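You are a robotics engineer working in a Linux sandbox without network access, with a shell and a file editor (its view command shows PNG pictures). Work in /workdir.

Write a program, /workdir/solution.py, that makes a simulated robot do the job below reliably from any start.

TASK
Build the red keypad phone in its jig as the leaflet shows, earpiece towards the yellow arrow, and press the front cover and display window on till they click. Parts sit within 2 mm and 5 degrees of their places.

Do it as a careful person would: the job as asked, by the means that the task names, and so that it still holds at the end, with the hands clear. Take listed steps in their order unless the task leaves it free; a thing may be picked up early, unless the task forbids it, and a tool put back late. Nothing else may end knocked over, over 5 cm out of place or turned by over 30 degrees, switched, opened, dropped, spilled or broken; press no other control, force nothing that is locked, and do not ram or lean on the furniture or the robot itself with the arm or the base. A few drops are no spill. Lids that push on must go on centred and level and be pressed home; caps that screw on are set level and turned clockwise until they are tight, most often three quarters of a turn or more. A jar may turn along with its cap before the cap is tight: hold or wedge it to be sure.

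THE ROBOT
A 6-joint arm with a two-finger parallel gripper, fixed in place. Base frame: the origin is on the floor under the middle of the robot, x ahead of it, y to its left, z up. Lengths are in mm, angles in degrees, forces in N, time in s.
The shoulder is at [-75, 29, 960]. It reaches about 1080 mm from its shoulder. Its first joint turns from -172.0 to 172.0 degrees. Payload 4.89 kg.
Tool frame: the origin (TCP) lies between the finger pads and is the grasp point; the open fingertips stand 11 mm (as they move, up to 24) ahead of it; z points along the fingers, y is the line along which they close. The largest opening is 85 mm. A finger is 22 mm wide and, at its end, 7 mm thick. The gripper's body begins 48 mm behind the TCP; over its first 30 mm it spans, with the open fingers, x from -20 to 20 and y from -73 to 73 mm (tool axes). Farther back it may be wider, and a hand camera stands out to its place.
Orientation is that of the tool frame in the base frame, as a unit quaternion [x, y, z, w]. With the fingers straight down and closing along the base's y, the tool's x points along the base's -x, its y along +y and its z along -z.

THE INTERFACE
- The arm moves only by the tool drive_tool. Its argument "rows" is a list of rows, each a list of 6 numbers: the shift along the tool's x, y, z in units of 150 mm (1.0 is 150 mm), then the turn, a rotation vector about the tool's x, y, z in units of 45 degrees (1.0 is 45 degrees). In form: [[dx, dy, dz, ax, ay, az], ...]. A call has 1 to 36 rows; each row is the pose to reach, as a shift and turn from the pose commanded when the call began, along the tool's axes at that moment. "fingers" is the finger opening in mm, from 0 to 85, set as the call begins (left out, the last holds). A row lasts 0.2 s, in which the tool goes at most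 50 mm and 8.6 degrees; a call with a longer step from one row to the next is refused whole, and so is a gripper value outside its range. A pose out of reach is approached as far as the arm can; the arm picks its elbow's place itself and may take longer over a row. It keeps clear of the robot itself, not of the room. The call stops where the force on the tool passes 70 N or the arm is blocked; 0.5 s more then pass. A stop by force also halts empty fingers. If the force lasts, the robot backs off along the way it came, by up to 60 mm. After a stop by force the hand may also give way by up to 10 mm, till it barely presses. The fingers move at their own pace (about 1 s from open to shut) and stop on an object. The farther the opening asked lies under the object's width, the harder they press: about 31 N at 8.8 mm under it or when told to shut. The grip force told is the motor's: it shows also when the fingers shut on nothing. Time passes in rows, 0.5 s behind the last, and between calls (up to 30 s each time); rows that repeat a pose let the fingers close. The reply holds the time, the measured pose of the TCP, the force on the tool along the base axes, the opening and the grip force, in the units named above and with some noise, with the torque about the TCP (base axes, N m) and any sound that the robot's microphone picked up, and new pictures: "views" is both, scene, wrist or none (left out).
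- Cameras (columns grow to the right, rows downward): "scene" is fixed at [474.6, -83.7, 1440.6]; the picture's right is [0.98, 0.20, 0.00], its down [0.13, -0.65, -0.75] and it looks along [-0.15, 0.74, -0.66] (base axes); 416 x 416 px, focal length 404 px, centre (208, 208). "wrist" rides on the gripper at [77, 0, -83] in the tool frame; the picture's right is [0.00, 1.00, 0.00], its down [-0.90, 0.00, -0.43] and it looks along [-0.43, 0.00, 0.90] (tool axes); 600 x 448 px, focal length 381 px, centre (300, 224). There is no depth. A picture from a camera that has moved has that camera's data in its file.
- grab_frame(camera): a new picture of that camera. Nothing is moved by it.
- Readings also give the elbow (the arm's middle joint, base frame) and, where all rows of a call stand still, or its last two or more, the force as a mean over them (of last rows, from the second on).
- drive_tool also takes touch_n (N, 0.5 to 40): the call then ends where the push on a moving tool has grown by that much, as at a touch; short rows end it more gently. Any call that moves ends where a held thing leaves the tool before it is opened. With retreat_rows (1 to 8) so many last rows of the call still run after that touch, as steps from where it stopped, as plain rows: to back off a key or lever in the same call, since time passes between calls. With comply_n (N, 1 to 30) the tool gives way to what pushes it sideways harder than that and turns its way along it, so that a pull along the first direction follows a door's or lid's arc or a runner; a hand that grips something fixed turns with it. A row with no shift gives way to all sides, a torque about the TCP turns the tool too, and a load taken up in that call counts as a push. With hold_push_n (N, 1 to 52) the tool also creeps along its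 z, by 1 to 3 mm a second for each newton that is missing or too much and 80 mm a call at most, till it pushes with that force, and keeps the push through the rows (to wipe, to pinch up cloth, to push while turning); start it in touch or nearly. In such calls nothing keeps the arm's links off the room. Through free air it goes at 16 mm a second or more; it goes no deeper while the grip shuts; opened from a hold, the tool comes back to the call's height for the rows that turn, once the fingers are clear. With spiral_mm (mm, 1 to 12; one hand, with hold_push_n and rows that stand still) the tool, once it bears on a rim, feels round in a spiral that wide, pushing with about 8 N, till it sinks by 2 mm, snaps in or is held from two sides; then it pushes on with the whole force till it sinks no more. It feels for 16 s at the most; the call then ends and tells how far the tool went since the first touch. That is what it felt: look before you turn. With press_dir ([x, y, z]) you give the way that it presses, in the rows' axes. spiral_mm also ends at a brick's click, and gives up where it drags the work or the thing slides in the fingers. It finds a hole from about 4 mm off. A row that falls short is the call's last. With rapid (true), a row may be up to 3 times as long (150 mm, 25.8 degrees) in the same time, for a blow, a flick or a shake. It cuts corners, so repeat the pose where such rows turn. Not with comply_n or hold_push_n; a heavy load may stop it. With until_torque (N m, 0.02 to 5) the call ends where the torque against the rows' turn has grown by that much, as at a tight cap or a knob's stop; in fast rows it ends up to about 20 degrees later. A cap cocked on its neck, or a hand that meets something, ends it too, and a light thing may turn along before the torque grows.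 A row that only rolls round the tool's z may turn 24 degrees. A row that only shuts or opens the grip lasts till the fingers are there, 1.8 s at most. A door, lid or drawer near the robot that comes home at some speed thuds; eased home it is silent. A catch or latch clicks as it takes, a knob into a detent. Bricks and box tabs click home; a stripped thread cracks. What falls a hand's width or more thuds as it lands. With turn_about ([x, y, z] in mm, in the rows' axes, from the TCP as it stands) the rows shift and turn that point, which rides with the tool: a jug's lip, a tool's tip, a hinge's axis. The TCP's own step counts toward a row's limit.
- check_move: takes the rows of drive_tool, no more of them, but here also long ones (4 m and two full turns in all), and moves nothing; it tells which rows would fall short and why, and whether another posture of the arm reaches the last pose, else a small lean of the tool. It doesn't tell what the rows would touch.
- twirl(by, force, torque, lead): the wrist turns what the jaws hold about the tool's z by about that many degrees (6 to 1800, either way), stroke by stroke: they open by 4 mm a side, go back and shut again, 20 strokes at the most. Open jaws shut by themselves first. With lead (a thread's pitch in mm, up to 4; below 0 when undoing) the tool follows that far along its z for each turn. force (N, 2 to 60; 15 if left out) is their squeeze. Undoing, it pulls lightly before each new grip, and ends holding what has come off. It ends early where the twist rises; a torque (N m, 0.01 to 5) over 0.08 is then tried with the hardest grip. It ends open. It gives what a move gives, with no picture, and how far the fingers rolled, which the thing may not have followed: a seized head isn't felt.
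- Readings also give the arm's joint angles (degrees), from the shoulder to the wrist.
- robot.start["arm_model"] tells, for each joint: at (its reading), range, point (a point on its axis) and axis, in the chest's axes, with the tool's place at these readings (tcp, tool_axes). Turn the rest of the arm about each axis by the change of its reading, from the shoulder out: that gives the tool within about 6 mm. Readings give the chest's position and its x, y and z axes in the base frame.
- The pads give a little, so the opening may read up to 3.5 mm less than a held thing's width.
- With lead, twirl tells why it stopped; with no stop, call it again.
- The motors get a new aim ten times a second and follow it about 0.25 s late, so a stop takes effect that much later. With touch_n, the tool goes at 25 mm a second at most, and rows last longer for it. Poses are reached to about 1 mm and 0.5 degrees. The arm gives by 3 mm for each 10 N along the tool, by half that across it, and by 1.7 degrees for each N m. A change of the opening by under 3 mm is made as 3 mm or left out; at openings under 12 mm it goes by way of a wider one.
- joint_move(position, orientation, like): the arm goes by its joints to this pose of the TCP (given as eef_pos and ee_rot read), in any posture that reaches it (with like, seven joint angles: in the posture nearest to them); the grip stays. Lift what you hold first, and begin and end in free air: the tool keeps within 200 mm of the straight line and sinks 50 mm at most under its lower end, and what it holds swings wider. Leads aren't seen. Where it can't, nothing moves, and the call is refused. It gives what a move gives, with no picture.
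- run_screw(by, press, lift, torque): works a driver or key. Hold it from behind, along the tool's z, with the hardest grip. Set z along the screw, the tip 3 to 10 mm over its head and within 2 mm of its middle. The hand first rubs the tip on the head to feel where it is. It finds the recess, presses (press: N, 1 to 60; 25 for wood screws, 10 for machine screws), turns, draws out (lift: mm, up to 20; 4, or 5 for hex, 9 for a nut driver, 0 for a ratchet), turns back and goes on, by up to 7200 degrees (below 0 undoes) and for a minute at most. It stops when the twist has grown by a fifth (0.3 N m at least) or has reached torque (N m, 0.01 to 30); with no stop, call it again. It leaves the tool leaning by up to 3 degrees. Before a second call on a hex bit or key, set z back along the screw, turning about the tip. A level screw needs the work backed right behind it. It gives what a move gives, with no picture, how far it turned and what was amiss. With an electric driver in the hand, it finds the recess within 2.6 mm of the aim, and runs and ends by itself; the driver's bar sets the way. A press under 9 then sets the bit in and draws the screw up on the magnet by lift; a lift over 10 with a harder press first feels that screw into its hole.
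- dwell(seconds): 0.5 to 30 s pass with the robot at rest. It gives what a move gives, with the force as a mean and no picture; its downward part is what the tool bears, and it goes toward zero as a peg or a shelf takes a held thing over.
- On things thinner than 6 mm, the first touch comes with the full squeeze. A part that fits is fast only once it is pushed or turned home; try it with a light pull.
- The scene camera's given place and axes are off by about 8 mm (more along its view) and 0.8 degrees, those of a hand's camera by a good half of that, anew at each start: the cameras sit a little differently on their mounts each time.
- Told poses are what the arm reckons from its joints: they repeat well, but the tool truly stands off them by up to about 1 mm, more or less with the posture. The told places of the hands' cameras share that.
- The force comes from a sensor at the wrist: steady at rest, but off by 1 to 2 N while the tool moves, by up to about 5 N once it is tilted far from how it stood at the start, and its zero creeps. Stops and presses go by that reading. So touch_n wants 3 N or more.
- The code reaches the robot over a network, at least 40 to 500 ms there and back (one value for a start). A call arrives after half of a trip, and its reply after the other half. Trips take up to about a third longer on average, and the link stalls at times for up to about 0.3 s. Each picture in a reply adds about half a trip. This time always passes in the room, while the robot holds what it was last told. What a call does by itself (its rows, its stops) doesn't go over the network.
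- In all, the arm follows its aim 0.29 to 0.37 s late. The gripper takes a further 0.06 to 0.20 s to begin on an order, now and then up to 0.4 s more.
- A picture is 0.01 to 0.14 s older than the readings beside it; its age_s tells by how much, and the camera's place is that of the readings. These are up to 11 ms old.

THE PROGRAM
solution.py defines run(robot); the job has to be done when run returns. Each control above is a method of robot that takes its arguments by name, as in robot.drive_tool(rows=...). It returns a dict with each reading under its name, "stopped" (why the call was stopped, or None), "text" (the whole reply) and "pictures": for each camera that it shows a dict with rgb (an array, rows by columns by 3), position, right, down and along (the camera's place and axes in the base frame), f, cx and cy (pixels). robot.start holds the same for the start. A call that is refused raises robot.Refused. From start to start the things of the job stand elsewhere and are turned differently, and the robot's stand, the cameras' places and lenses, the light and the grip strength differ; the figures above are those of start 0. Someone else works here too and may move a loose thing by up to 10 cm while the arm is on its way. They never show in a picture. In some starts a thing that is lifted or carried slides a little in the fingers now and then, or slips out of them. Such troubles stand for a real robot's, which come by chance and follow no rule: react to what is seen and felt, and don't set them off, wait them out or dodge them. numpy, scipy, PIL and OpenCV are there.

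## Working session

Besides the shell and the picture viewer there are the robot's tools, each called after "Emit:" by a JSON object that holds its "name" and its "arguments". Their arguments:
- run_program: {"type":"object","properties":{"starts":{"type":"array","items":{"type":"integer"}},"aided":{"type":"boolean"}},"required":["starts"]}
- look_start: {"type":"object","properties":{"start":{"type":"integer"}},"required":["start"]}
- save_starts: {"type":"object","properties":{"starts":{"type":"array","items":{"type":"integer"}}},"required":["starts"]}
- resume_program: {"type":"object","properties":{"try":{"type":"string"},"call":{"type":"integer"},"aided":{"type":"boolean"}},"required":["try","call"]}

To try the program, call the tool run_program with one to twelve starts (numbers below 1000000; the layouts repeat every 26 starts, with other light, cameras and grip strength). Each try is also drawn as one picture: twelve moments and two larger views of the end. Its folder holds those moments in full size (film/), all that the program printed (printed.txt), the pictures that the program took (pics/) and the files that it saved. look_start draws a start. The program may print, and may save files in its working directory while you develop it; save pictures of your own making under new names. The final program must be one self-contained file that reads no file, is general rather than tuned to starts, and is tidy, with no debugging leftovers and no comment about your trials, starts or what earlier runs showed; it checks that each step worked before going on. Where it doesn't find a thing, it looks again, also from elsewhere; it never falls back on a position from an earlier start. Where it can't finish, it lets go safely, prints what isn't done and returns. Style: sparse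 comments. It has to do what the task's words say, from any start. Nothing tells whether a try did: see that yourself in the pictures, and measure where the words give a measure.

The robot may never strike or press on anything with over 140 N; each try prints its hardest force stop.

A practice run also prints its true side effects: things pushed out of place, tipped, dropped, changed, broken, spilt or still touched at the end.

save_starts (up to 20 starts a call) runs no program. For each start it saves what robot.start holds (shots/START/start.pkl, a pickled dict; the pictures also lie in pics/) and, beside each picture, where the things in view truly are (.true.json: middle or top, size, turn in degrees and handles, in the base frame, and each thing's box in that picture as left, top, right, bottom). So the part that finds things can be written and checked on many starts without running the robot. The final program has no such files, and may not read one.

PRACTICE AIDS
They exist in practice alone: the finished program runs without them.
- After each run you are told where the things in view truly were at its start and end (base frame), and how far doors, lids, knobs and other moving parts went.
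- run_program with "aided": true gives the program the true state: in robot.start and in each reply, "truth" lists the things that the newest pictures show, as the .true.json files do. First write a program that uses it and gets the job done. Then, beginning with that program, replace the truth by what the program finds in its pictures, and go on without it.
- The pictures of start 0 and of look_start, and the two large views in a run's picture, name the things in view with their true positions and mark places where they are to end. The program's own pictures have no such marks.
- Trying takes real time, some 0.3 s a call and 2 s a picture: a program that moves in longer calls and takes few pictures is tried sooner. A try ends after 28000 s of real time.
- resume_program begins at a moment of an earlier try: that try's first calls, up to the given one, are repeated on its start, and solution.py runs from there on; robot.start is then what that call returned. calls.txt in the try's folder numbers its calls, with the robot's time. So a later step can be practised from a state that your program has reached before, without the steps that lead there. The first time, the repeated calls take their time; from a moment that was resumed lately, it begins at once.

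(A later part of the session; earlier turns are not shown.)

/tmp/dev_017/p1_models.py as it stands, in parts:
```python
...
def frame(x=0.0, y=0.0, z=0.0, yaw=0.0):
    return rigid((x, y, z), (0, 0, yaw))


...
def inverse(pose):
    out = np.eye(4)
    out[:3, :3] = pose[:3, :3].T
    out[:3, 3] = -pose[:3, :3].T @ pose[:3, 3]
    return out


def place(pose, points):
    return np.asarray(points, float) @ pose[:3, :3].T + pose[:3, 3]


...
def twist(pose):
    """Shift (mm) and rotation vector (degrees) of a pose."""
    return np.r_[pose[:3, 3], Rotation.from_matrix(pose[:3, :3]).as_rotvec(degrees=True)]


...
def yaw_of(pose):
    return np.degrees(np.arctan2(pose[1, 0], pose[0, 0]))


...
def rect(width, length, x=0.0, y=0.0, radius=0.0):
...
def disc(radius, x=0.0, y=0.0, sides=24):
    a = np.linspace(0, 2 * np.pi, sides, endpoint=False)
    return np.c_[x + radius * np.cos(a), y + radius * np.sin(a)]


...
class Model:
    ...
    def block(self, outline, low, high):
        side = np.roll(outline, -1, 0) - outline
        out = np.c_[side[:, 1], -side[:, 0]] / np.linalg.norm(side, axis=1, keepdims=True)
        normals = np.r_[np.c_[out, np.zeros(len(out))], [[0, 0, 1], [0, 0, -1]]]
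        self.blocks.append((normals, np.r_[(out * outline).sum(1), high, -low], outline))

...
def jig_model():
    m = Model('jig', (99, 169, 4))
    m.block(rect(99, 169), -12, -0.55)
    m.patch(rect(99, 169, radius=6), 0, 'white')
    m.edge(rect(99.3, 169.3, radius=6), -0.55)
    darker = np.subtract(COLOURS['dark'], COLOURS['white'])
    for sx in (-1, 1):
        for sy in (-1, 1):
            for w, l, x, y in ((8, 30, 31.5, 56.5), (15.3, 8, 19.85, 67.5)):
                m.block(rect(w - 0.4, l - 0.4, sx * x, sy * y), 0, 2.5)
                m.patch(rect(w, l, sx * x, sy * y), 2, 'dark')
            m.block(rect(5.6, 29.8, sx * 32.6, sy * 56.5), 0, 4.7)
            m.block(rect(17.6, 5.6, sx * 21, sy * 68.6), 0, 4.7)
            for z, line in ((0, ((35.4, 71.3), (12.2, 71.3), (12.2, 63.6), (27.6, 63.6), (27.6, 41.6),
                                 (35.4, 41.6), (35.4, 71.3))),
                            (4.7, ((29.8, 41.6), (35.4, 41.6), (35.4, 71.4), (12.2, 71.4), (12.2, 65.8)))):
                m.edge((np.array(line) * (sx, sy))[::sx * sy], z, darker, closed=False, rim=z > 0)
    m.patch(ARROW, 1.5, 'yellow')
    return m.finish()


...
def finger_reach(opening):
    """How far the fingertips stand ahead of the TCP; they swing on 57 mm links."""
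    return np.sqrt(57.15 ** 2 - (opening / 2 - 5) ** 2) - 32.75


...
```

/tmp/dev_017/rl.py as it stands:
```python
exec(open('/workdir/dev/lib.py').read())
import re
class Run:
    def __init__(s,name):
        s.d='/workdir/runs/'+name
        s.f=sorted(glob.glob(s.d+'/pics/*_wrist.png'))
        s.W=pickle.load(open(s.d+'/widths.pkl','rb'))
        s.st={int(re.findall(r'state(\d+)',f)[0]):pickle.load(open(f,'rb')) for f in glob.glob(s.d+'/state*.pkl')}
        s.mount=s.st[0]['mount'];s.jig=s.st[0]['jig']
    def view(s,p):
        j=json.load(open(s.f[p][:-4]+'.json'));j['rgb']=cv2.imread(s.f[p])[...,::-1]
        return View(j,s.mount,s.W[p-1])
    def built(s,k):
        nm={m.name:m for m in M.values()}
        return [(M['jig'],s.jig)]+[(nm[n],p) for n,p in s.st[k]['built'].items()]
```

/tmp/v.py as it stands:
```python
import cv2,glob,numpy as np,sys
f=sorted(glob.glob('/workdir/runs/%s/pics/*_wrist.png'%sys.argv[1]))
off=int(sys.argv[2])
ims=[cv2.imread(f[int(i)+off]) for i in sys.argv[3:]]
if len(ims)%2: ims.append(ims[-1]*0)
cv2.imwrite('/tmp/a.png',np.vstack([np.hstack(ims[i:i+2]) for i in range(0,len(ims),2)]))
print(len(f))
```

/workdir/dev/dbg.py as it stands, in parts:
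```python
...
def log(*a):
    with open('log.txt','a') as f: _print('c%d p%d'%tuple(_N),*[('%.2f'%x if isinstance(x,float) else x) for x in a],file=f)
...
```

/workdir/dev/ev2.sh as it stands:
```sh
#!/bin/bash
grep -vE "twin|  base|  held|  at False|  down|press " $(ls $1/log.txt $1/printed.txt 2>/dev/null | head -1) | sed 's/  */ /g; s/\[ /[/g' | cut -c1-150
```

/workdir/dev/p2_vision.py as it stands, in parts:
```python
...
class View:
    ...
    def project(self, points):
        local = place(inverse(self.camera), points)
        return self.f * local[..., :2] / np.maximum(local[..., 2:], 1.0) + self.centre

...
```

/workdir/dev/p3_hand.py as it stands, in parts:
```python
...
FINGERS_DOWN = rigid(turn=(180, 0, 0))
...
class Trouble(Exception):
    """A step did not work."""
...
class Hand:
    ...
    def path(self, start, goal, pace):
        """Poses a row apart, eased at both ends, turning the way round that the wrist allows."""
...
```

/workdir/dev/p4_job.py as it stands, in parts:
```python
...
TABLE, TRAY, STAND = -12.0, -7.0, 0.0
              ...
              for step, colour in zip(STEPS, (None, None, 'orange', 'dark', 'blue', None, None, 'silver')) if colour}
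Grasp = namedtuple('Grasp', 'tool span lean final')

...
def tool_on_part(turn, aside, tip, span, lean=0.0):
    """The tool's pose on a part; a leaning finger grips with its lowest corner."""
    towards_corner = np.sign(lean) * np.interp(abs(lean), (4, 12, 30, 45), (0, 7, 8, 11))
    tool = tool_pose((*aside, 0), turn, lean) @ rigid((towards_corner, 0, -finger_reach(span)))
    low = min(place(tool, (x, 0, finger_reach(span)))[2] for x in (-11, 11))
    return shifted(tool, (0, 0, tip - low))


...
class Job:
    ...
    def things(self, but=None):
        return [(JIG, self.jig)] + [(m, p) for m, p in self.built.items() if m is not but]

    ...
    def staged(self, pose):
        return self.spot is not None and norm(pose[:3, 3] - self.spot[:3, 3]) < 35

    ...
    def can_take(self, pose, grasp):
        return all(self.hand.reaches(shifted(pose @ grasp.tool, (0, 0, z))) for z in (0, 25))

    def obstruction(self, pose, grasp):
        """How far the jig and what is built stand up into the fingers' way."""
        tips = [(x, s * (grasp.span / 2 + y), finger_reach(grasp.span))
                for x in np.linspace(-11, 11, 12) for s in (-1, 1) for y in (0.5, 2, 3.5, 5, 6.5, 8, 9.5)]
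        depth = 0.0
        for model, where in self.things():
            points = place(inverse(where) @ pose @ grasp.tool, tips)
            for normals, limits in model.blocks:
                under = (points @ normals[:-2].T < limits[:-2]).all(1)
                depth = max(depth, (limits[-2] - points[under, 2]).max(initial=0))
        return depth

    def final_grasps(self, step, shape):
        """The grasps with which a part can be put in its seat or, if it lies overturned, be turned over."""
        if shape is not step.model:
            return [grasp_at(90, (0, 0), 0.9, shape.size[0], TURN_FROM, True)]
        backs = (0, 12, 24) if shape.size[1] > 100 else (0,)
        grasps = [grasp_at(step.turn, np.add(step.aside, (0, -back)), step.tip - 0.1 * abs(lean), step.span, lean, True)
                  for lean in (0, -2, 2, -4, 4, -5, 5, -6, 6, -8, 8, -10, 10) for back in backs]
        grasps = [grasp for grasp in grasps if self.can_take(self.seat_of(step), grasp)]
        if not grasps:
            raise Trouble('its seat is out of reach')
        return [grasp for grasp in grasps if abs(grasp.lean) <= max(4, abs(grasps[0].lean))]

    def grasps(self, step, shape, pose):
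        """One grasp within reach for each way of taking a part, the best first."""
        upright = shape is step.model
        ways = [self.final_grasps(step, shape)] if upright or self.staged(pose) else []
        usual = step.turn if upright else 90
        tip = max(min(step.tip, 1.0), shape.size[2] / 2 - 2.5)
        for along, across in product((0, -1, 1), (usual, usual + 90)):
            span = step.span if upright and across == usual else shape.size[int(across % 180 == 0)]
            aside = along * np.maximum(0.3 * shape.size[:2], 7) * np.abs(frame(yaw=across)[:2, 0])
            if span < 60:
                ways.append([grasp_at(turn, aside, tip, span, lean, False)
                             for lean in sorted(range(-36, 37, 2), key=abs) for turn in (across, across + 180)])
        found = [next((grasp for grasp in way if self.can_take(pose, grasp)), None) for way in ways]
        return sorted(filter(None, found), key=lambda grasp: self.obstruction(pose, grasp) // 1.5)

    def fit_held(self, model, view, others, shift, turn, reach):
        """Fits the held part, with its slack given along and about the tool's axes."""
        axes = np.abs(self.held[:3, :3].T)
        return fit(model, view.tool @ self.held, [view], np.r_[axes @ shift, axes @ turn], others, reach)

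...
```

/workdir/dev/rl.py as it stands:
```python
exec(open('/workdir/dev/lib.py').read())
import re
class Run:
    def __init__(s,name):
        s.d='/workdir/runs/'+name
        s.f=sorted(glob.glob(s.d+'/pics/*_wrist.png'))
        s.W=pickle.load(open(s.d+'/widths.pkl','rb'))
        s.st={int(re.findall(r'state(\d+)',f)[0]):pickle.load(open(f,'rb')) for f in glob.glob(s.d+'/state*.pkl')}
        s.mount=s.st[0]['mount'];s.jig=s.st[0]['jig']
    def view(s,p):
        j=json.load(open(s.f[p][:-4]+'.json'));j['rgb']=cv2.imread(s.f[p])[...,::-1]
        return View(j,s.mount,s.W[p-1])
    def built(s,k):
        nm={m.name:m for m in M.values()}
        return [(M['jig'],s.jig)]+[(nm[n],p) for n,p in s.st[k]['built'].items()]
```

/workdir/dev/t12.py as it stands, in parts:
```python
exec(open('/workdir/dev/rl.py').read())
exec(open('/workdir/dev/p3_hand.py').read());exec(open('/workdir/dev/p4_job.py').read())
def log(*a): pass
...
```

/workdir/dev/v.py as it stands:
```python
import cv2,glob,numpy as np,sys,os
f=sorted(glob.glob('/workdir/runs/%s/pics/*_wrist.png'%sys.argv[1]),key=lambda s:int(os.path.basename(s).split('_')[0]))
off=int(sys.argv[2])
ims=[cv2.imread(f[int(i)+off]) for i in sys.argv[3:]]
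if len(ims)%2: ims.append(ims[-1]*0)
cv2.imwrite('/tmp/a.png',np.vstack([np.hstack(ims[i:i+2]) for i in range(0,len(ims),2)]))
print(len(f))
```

```bash
cd /workdir; grep -E "force|stop:" runs/024_start6/log.txt | grep -v "left the tool" | cut -c1-200; dev/ev2.sh runs/024_start6 | awk '/== louds/{f=1} f' | grep -E "inspect|gripped|missed [0-9]|at True" | cut -c1-110 | sed -n '9,36p'; python dev/v.py 024_start6 0 48 50 139 140; python - <<'E'
import cv2
a=cv2.imread('/tmp/a.png');cv2.imwrite('/tmp/a.png',cv2.resize(a,None,fx=0.85,fy=0.85,interpolation=cv2.INTER_AREA))
E
```

```text
c546 p172   stop: stopped in row 5: the force on the tool passed its limit at 93 N (the readings are from af [ 460.10  642.70  821.90 | -3.13 -0.09  135.80] [0.0, -0.6, 3.0]
c583 p187   stop: stopped in row 6: the force on the tool passed its limit at 93 N (the readings are from af [ 459.60  655.50  828.00 |  9.16  1.54  147.84] [2.6, 2.0, 2.9]
c462 p147 at True high 0.82
c463 p147 missed 16.80 0.00
c469 p149 inspect [467.52 645.19 757.76 | 0.07 -0.44 -0.00] q0.58 [14.92 36.78 4.86] None [0.58]
c473 p150 at True high 1.15
c474 p150 missed 17.50 1.10
c480 p152 inspect [467.55 645.40 757.79 | 0.03 -0.13 -0.00] q0.57 [14.79 36.95 4.89] None [0.57]
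c491 p154 missed 17.30 0.00
c503 p159 inspect [467.30 646.98 757.80 | 0.08 -0.48 -45.15] q0.56 [13.49 37.88 4.89] None [0.56]
c509 p161 at True high 1.42
c510 p161 missed 13.90 3.60
c516 p163 inspect [467.58 647.95 757.86 | -13.00 -0.26 -45.18] q0.57 [13. 38.77 4.95] None [0.57]
c520 p164 at True high 4.85
c526 p166 inspect [467.30 647.59 757.90 | -13.52 -0.29 -45.14] q0.57 [13.06 38.32 4.99] None [0.57]
c530 p167 at True high 4.86
c536 p169 inspect [467.63 647.90 757.90 | -9.51 9.27 -0.78] q0.57 [13.07 38.77 4.99] None [0.57]
c542 p171 at True high 1.41
c544 p172 gripped 21.60 12.00 [0.56 -0.77 1.55 -0.13 -0.05 0. ] s0.57 c0.67 v1.00
c553 p174 inspect [468.78 662.25 755.51 | 7.99 -7.49 -0.44] q0.05 [3.71 49.7 2.57] None [0.05]
c559 p177 inspect [593.48 504.06 752.92 | 4.83 0.49 -44.16] q0.16 [203.81 26.54 0.43] None [0.16]
c563 p179 inspect [397.06 566.05 756.92 | -1.09 -15.20 -0.88] q0.12 [21.33 -68.99 4.16] None [0.12]
c573 p184 inspect [468.59 662.09 754.85 | 1.53 -1.28 -0.02] q0.48 [3.7 49.45 1.91] 0 [0.05 0.48 0.37 0.31]
c579 p186 at True high 1.98
c581 p187 gripped 21.60 12.40 [-0.29 -0.25 2.94 -0.05 -0.05 0. ] s0.25 c0.75 v1.00
c590 p189 inspect [473.38 664.39 758.26 | 16.30 -16.65 -2.51] q0.37 [5.43 54.47 5.32] 0 [0.09 0.37 0.2 0.34]
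c596 p191 at True high 3.35
c602 p193 inspect [473.21 664.66 758.35 | 23.48 -0.48 -44.62] q0.37 [5.12 54.54 5.41] 0 [0.08 0.37 0.36 0.33]
c608 p195 at True high 3.17
c614 p197 inspect [472.15 665.04 758.21 | 23.38 -0.54 -44.43] q0.38 [4.11 54.06 5.27] 0 [0.09 0.38 0.36 0.34]
276
```

View /tmp/a.png

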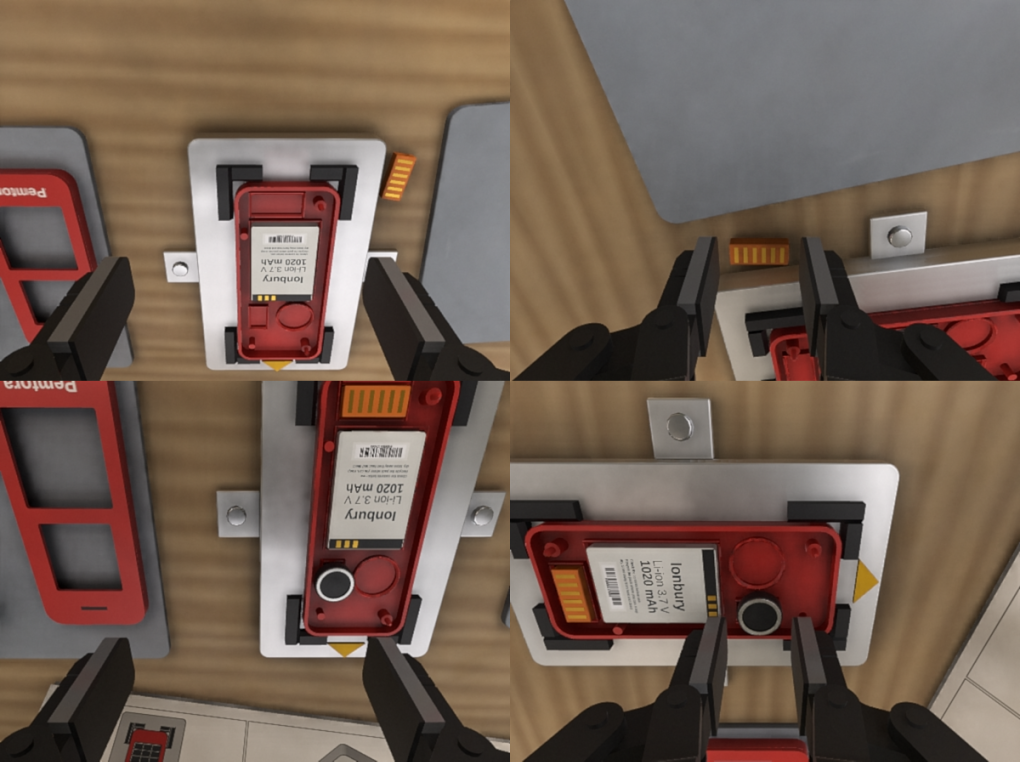

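```bash
cd /workdir; dev/ev2.sh runs/024_start9 | awk '/== circ/{f=1} f' | grep -E "DROP|inspect|gripped|missed [0-9]|at True|spot|before" | cut -c1-110 | sed -n '3,22p'; echo; dev/ev2.sh runs/024_start12 | awk '/== shak/{f=1} f' | grep -E "DROP|inspect|traces" | cut -c1-150 | sed -n '2,12p'; echo;  dev/ev2.sh runs/024_start15 | awk '/== shak/{f=1} f' | grep -E "DROP|inspect|at True" | cut -c1-110 | sed -n '2,8p'
```

```text
c385 p128 gripped 48.00 16.70 [-0.26 0. 0.34 -0.09 0.07 -0.28] s0.71 c0.56 v0.87
c386 p128 DROP [-69.77 -6.3 24. 2.04 2.76 3.95]
c394 p130 inspect [447.54 746.93 748.46 | -0.51 -8.25 -39.05] q0.42 [-71.56 -5.8 -3.74] None [0.42]
c396 p131 before [-0.12 -0.03 0.11 0.01 0.08 0.01] s0.68 c0.54 v0.91
c403 p132 gripped 46.80 17.50 [-0.36 -0.55 2.72 -0.47 -0.4 0.67] s0.39 c0.52 v0.86
c410 p134 inspect [448.03 746.33 749.03 | -0.67 -8.20 -40.08] q0.42 [-70.8 -5.87 -3.17] None [0.42]
c412 p135 before [0.03 -0.21 0.03 0.05 0.02 -0.02] s0.73 c0.54 v0.91
c419 p136 gripped 46.80 10.20 [-0.97 -0.6 2.88 -0.43 0.03 1.2 ] s0.33 c0.50 v0.86
c426 p138 inspect [448.79 746.78 748.89 | -0.37 -8.44 -41.30] q0.41 [-70.58 -5.01 -3.31] None [0.41]
c428 p139 before [-0.09 -0.05 0.09 0.05 0.09 -0.04] s0.72 c0.56 v0.91
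c435 p139 missed 46.80 0.10
c441 p141 inspect [449.72 747.62 748.83 | -0.10 -8.78 -42.94] q0.39 [-70.52 -3.76 -3.38] None [0.39]
c443 p142 before [0.32 -0.33 0.06 -0.07 0.13 -0.03] s0.73 c0.56 v0.91
c450 p142 missed 46.40 17.80
c456 p144 inspect [449.54 747.89 748.98 | -0.21 -8.72 -43.00] q0.40 [-70.84 -3.71 -3.23] None [0.4]
c458 p145 spot [-25. -140. -12. 0. 0. 90.] 0.01
c460 p146 before [0.16 -0.2 -0.01 -0.11 0.1 -0.04] s0.73 c0.52 v0.91
c464 p147 gripped 46.80 17.40 [0.11 -0.66 1.88 -0.58 -0.1 0.19] s0.46 c0.52 v0.86
c473 p149 inspect [386.26 619.68 739.25 | 0.09 -0.20 44.63] q0.51 [-24.53 -139. -12.67] None [0.51]
c475 p150 before [-0.11 -0.07 0.01 -0.1 0. -0. ] s0.71 c0.74 v0.91

c231 p82 DROP [104.27 1.13 21.96 15.1 -12.41 1.45]
c240 p84 inspect [478.93 732.31 737.60 | -4.65 7.74 45.06] q0.08 [61.41 7.13 -13.68] None [0.08]
c246 p87 inspect [413.82 757.39 755.10 | -20.15 -0.80 36.46] q0.12 [-2.32 -21.27 3.85] None [0.12]
c250 p89 inspect [605.53 668.22 742.35 | -15.00 6.53 48.31] q0.05 [196.19 51.52 -8.99] None [0.05]
c256 p92 traces [(3.1, [266.0, -43.0, -0.0]), (1.4, [27.0, -55.0, -0.0]), (1.1, [-35.0, -53.0, 0.0]), (1.1, [-272.0, 10.0, 0.0]), (1.0, [-36.0, -64.0,
c260 p94 inspect [585.87 551.20 742.92 | -13.57 -3.48 144.58] q0.08 [265.17 -45.03 -8.44] None [0.08 0.03 0.03 0.03]
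c264 p96 inspect [412.65 751.33 759.94 | -0.38 11.05 45.00] q0.13 [1.15 -26.38 8.69] None [0.13 0.04 0.04 0.03]
c268 p98 inspect [395.11 746.86 772.25 | -0.08 -16.48 44.59] q0.08 [-8.06 -41.95 21.01] None [0.08 0.02 0.03 0.03]
c272 p100 inspect [231.70 945.05 738.72 | 13.20 -21.32 58.30] q0.03 [-263.8 -17.73 -12.42] None [0.03 0.02 0.02 0.02]
c276 p102 inspect [424.72 764.31 761.44 | -8.92 -28.43 45.33] q0.10 [0.49 -8.67 10.19] None [0.1 0.03 0.04 0.04]
c280 p104 inspect [596.68 644.52 750.93 | 15.38 -9.18 -142.78] q0.08 [206.73 28.52 -0.41] None [0.08 0.03 0.03 0.03]

c323 p113 DROP [61.12 -0.53 22.03 -6. -2.16 -2.17]
c331 p115 inspect [408.13 603.16 760.38 | 17.47 11.51 134.04] q0.10 [52.52 -34.35 8.64] None [0.1]
c337 p118 inspect [454.57 489.36 757.26 | -13.02 17.47 63.32] q0.06 [166.04 -81.47 5.56] None [0.06]
c341 p120 inspect [452.35 476.28 740.17 | -1.25 -23.82 76.58] q0.04 [173.78 -92.25 -11.53] None [0.04]
c345 p122 inspect [426.61 612.71 750.24 | 5.33 2.55 47.73] q0.07 [58.75 -14.49 -1.49] None [0.07]
c355 p127 inspect [416.43 605.91 739.52 | 0.49 -0.21 33.02] q0.41 [56.42 -26.51 -12.21] 0 [0.11 0.41 0.27 0.2 
c362 p129 at True high 10.86
```

```bash
cd /workdir; cat > dev/v.py <<'E'
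import cv2,glob,numpy as np,sys,os
# dev/v.py RUN:p[:x:y:half] ...   (offset -1 for resumed runs is the caller's business)
ims=[]
for a in sys.argv[1:]:
    r,p,*c=a.split(':')
    f=sorted(glob.glob('/workdir/runs/%s/pics/*_wrist.png'%r),key=lambda s:int(os.path.basename(s).split('_')[0]))
    im=cv2.imread(f[int(p)])
    if c:
        x,y,h=map(int,c);im=cv2.getRectSubPix(im,(2*h,int(1.5*h)),(x,y))
    ims.append(cv2.resize(im,(480,358),interpolation=cv2.INTER_AREA if im.shape[1]>480 else cv2.INTER_CUBIC))
n=2 if len(ims)<=4 else 3
while len(ims)%n: ims.append(ims[-1]*0)
cv2.imwrite('/tmp/a.png',np.vstack([np.hstack(ims[i:i+n]) for i in range(0,len(ims),n)]))
E
dev/ev2.sh runs/024_start9 | awk '/== circ/{f=1} f' | grep -E "DROP|inspect|gripped|missed [0-9]|at True|at False|spot" | cut -c1-110 | sed -n '15,26p'; python dev/v.py 024_start9:130 024_start9:150 024_start12:83 024_start12:85 024_start15:127 024_start15:129
```

```text
c473 p149 inspect [386.26 619.68 739.25 | 0.09 -0.20 44.63] q0.51 [-24.53 -139. -12.67] None [0.51]
c478 p150 missed 46.40 17.40
c484 p152 inspect [387.76 620.93 739.86 | -0.23 -0.20 44.25] q0.50 [-24.36 -137.04 -12.06] None [0.5]
c493 p153 missed 46.40 15.80
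c499 p155 inspect [389.54 623.20 740.10 | -0.35 -0.25 43.70] q0.47 [-24.72 -134.18 -11.82] None [0.47]
c501 p156 spot [0. -215. -12. 0. 0. 90.] 0.02
c506 p157 missed 46.40 24.40
c518 p162 inspect [390.75 624.54 739.66 | -0.10 -0.33 43.24] q0.52 [-24.82 -132.39 -12.27] None [0.52]
c520 p163 spot [0. -215. -12. 0. 0. 90.] 0.02
c525 p164 missed 46.40 4.40
c531 p166 inspect [392.79 626.51 739.84 | -0.26 -0.23 42.93] q0.50 [-24.77 -129.55 -12.1 ] None [0.5]
c533 p167 spot [0. -215. -12. 0. 0. 90.] 0.02
```

View /tmp/a.png

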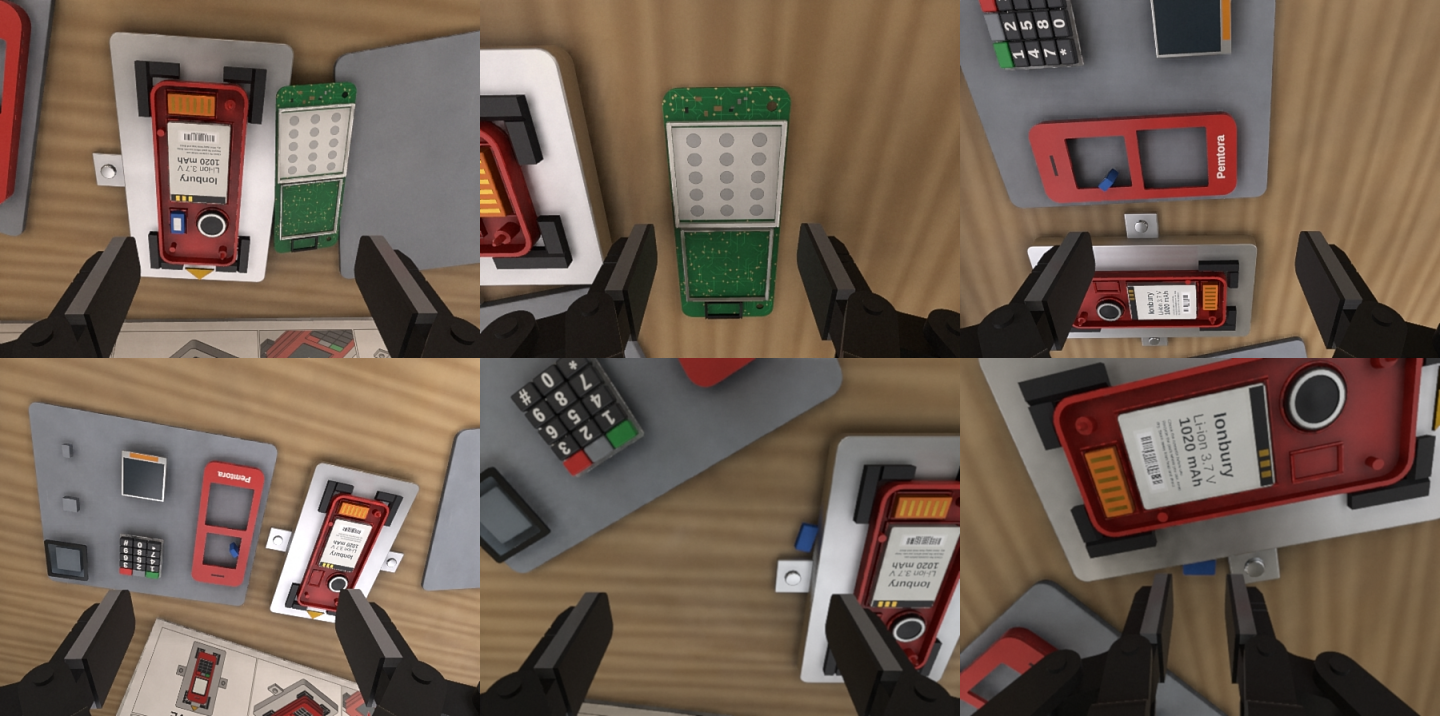

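```bash
cd /workdir
cat > dev/t13.py <<'E'
exec(open('/workdir/dev/rl.py').read())
r=Run('024_start15')
ims=[]
for p,s in ((4,1),(6,1),(8,1),(129,1)):
    v=r.view(p);v.fingers=[]
    im=cv2.resize(v.rgb.astype(np.uint8)[...,::-1].copy(),None,fx=5,fy=5,interpolation=cv2.INTER_CUBIC)
    for o,z,c in ((rect(22,22,s*60.5,0),-12,(0,255,0)),(rect(22,22,s*60.5,0),-9,(0,0,255)),(disc(5,s*61.5,0),-6,(255,0,0))):
        q=(v.project(place(r.jig,np.c_[o,np.full(len(o),z)]))+.5)*5-.5
        cv2.polylines(im,[np.round(q).astype(np.int32)],True,c,1)
    c=(v.project(place(r.jig,(s*60,0,-9)))+.5)*5
    ims.append(cv2.getRectSubPix(im,(420,380),tuple(c)))
cv2.imwrite('/tmp/a.png',np.hstack(ims[:3]))
E
python dev/t13.py
```

```text
(no output)
```

View /tmp/a.png

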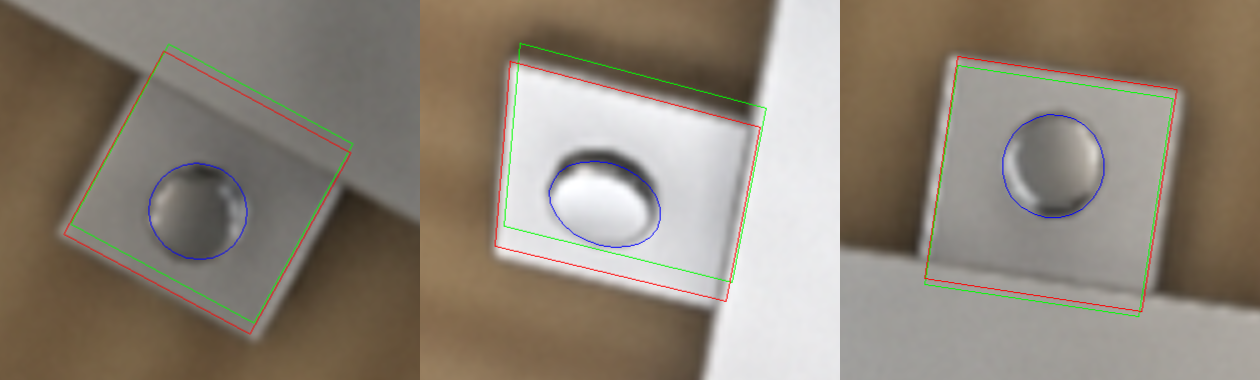

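```bash
cd /workdir; mkdir -p dev/bak1; cp dev/p[1-4]_*.py dev/bak1/; python - <<'E'
p='dev/p1_models.py';s=open(p).read()
s=s.replace("""    for sx in (-1, 1):
        for sy in (-1, 1):
            for w, l, x, y in ((8, 30""","""    for sx in (-1, 1):
        m.block(rect(22, 24, sx * 60.5), -12, -9)
        m.block(disc(5, sx * 61.5, 0, 8), -9, -6)
        for sy in (-1, 1):
            for w, l, x, y in ((8, 30""")
s=s.rstrip('\n')+'''


def finger_points(span, play):
    """Points on the underside of fingers that stand so much wider than a part, in the tool's axes."""
    outer = (span + play) / 2 + 7
    outline = [(x, 0) for x in np.linspace(-11, 11, 13)] + list(product((-11, 11), (2, 4, 7, 10, 14)))
    points = [(x, y, up) for x, up in outline for y in np.linspace(span / 2 + 1.2, outer, 6)]
    points += [(x, outer + y, 9) for x in (-9, -3, 3, 9) for y in (3, 8)]
    return np.array([(x, side * y, finger_reach(span) - up) for x, y, up in points for side in (-1, 1)])


class Relief:
    """The heights of things round a place, on a level grid with two cells to the millimetre."""

    def __init__(self, things, centre, reach, floor):
        self.corner = centre[:2] - reach
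        steps = np.arange(0, 2 * reach, 0.5)
        grid = np.dstack(np.meshgrid(*(self.corner[:, None] + steps), centre[2]))
        self.heights = np.full(grid.shape[:2], floor, np.float32)
        for model, pose in things:
            points = place(inverse(pose), grid)
            for normals, limits in model.blocks:
                under = (points @ normals[:-2].T < limits[:-2]).all(-1)
                self.heights[under] = np.maximum(self.heights[under], pose[2, 3] + limits[-2])

    def cells(self, points):
        cells = np.round(2 * (points[..., :2] - self.corner)).astype(int).clip(0, len(self.heights) - 1)
        return cells[..., 1], cells[..., 0]

    def under(self, points, margin, values=None):
        """The greatest height, or other value, within a margin of each point."""
        near = cv2.getStructuringElement(cv2.MORPH_ELLIPSE, (2 * round(2 * margin) + 1,) * 2)
        return cv2.dilate(self.heights if values is None else values, near)[self.cells(points)]

    def overlap(self, points, marks):
        """For each point, whether it lies on one of the marks, as a share of all the marks."""
        values = np.zeros_like(self.heights)
        values[self.cells(marks)] = 1 / len(marks)
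        return self.under(points, 1.5, values)


'''
open(p,'w').write(s)

p='dev/p4_job.py';s=open(p).read()
a=s.index("    def obstruction(self, pose, grasp):");b=s.index("    def final_grasps(")
s=s[:a]+s[b:]
a=s.index("    def grasps(self, step, shape, pose):");b=s.index("    def fit_held(")
s=s[:a]+'''    def other_grasps(self, step, shape):
        """Grasps that only serve to bring a part to a free spot, in one list for each width gripped."""
        upright, tip = shape is step.model, max(min(step.tip, 1.0), shape.size[2] / 2 - 2.5)
        for across in (0, 90) if shape.period else range(0, 180, 15):
            along, span = shape.size[[0, 1] if across == 0 else [1, 0]]
            span = step.span if upright and (across - step.turn) % 180 == 0 else span
            limit = max(along / 2 + 7 if along < 30 else 0.35 * along, 10) if shape.period else 10
            if span < 60:
                tools = [tool_on_part(0, (0, 0), tip, span, lean) for lean in LEANS]
                moves = [frame(yaw=turn) @ frame(x) for turn in (across, across + 180)
                         for x in np.linspace(-limit, limit, 15 if shape.period else 9)]
                yield [Grasp(move @ tool, span, lean, False) for move in moves for tool, lean in zip(tools, LEANS)]

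    def rated(self, shape, pose, grasps, relief):
        """Grasps of one width, raised clear of what stands round the part, each with its merit."""
        span, tools = grasps[0].span, np.array([grasp.tool for grasp in grasps])
        ahead = tools[0, :3, :3] @ (0, 1, 0)
        across = np.cross(ahead, (0, 0, 1))
        half = abs(across @ shape.size) / 2 - 0.5 if shape.period else 1.5
        depths = np.arange(0.1, min(shape.size[2], 5), 0.2)
        section = np.linspace(-half, half, int(2 * half / 1.5) + 1)[:, None, None] * across
        section = place(pose, section + (shape.size[2] - depths)[:, None] * (0, 0, 1))
        tools = pose @ tools
        local = np.einsum('ncdk,nkj->ncdj', section - tools[:, None, None, :3, 3], tools[:, :3, :3])
        effort = np.array([0.008 * abs(grasp.lean) + 0.5 * (not grasp.final) for grasp in grasps])
        effort += 0.3 * np.abs(local[:, :, 0, 0].mean(1)) / max(half, 10)

        def depth(rise):
            raised = local - (rise[:, None] * tools[:, 2, :3])[:, None, None]
            held = 0.2 * ((np.abs(raised[..., 0]) < 10.5) & (raised[..., 2] < finger_reach(span))).sum(2)
            return np.minimum(held[:, 2:], held[:, :-2]).max(1)

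        for play, tight in ((11, 0), (6, 0.05), (3, 0.2)):
            points = np.einsum('nij,mj->nmi', tools[:, :3, :3], finger_points(span, play)) + tools[:, None, :3, 3]
            rises = [(relief.under(points, margin) + 0.2 - points[..., 2]).max(1).clip(0) for margin in (1, 2.5)]
            deep, safe = map(depth, rises)
            low = points[..., 2] < points[..., 2].min(1, keepdims=True) + 3
            doubt = sum((relief.overlap(points, marks) * low).sum(1) for marks in self.blocked)
            merits = np.interp(deep, (0, 3.2, 5), (0, 3.2, 3.5)) + 0.15 * safe.clip(0, 3.2) - effort - tight - 1.5 * doubt
            for grasp, tool, rise, held, merit in zip(grasps, tools, rises[0], deep, merits):
                tool = pose[2, :3] * rise + grasp.tool[:3, 3]
                yield merit, grasp._replace(tool=np.c_[grasp.tool[:, :3], np.r_[tool, 1]], play=play, depth=held)

    def best_grasp(self, step, shape, pose, final=True):
        """The grasp within reach that gets the best hold on a part where it lies."""
        ways = list(self.other_grasps(step, shape))
        if final and (shape is step.model or self.staged(pose)):
            ways.append(self.final_grasps(step, shape))
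        floor = place(pose, shape.ends)[..., 2].min()
        floor = floor if floor < self.jig[2, 3] + STAND - 3 else self.jig[2, 3] + TRAY
        relief = Relief(self.things(), pose[:3, 3], shape.size.max() / 2 + 35, floor)
        rated = [entry for way in ways for entry in self.rated(shape, pose, way, relief)]
        for merit, grasp in sorted(rated, key=lambda entry: -entry[0]):
            if self.can_take(pose, grasp):
                log('  grasp', 'm%.2f' % merit, twist(inverse(FINGERS_DOWN) @ grasp.tool)[:3], 'yaw', yaw_of(grasp.tool), *grasp[1:])  #D
                return grasp
        raise Trouble('it is out of reach')

'''+s[b:]
s=s.replace("Grasp = namedtuple('Grasp', 'tool span lean final')","""LEANS = range(-36, 45, 4)

# play: how much wider the open fingers stand.  depth: how far they reach down the part's sides.
Grasp = namedtuple('Grasp', 'tool span lean final play depth', defaults=(0, 0))""")
open(p,'w').write(s)
E
grep -n "grasp" dev/p4_job.py | sed -n '1,200p' | grep -vE "^\d*" | head -0; grep -n "def take" -A34 dev/p4_job.py | head -5
```

```text
402:    def take(self, model, pose, grasp, play):
403-        """Grips and lifts a part, with so much play between the open fingers and it."""
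404-        hand, others = self.hand, self.things() if self.on_jig(pose, 15) else []
405-        above = (0, 0, 14 + self.obstruction(pose, grasp))
406-        self.go(shifted(pose @ grasp.tool, above), fingers=grasp.span + play, rest=2)grep: warning: stray \ before d
```

```bash
cd /workdir; for r in runs/02[2-4]_*; do f=$(ls $r/log.txt $r/printed.txt 2>/dev/null | head -1); awk '/==/{p=$4$5} /gripped/{print p, $4, $5}' $f; done | sort | awk '{n[$1]++; if(!($1 in a)||$2<a[$1])a[$1]=$2; if($2>b[$1])b[$1]=$2; if(!($1 in c)||$3<c[$1])c[$1]=$3; if($3>d[$1])d[$1]=$3} END{for(k in n)print k,n[k],a[k],b[k],c[k],d[k]}'; sed -n '/    def take/,/    def carry/p;/    def shift/,$p' dev/p4_job.py | grep -n "" | sed -n '1,3p' >/dev/null
```

```text
circuitboard 19 46.80 48.10 10.20 20.60
battery 37 36.00 52.10 16.70 20.80
display 15 37.80 38.20 16.00 20.40
loudspeaker 31 19.20 21.60 12.00 21.10
shakermotor 24 8.80 16.10 15.40 25.70
earpiece 18 15.80 16.10 15.60 20.90
displaywindow 18 39.90 40.50 16.30 20.00
aerialblock 38 10.80 26.80 16.00 23.80
backshell 26 53.80 54.40 16.30 20.90
frontcover 16 53.80 54.10 16.00 20.10
keymat 20 38.70 39.40 6.80 14.90
```

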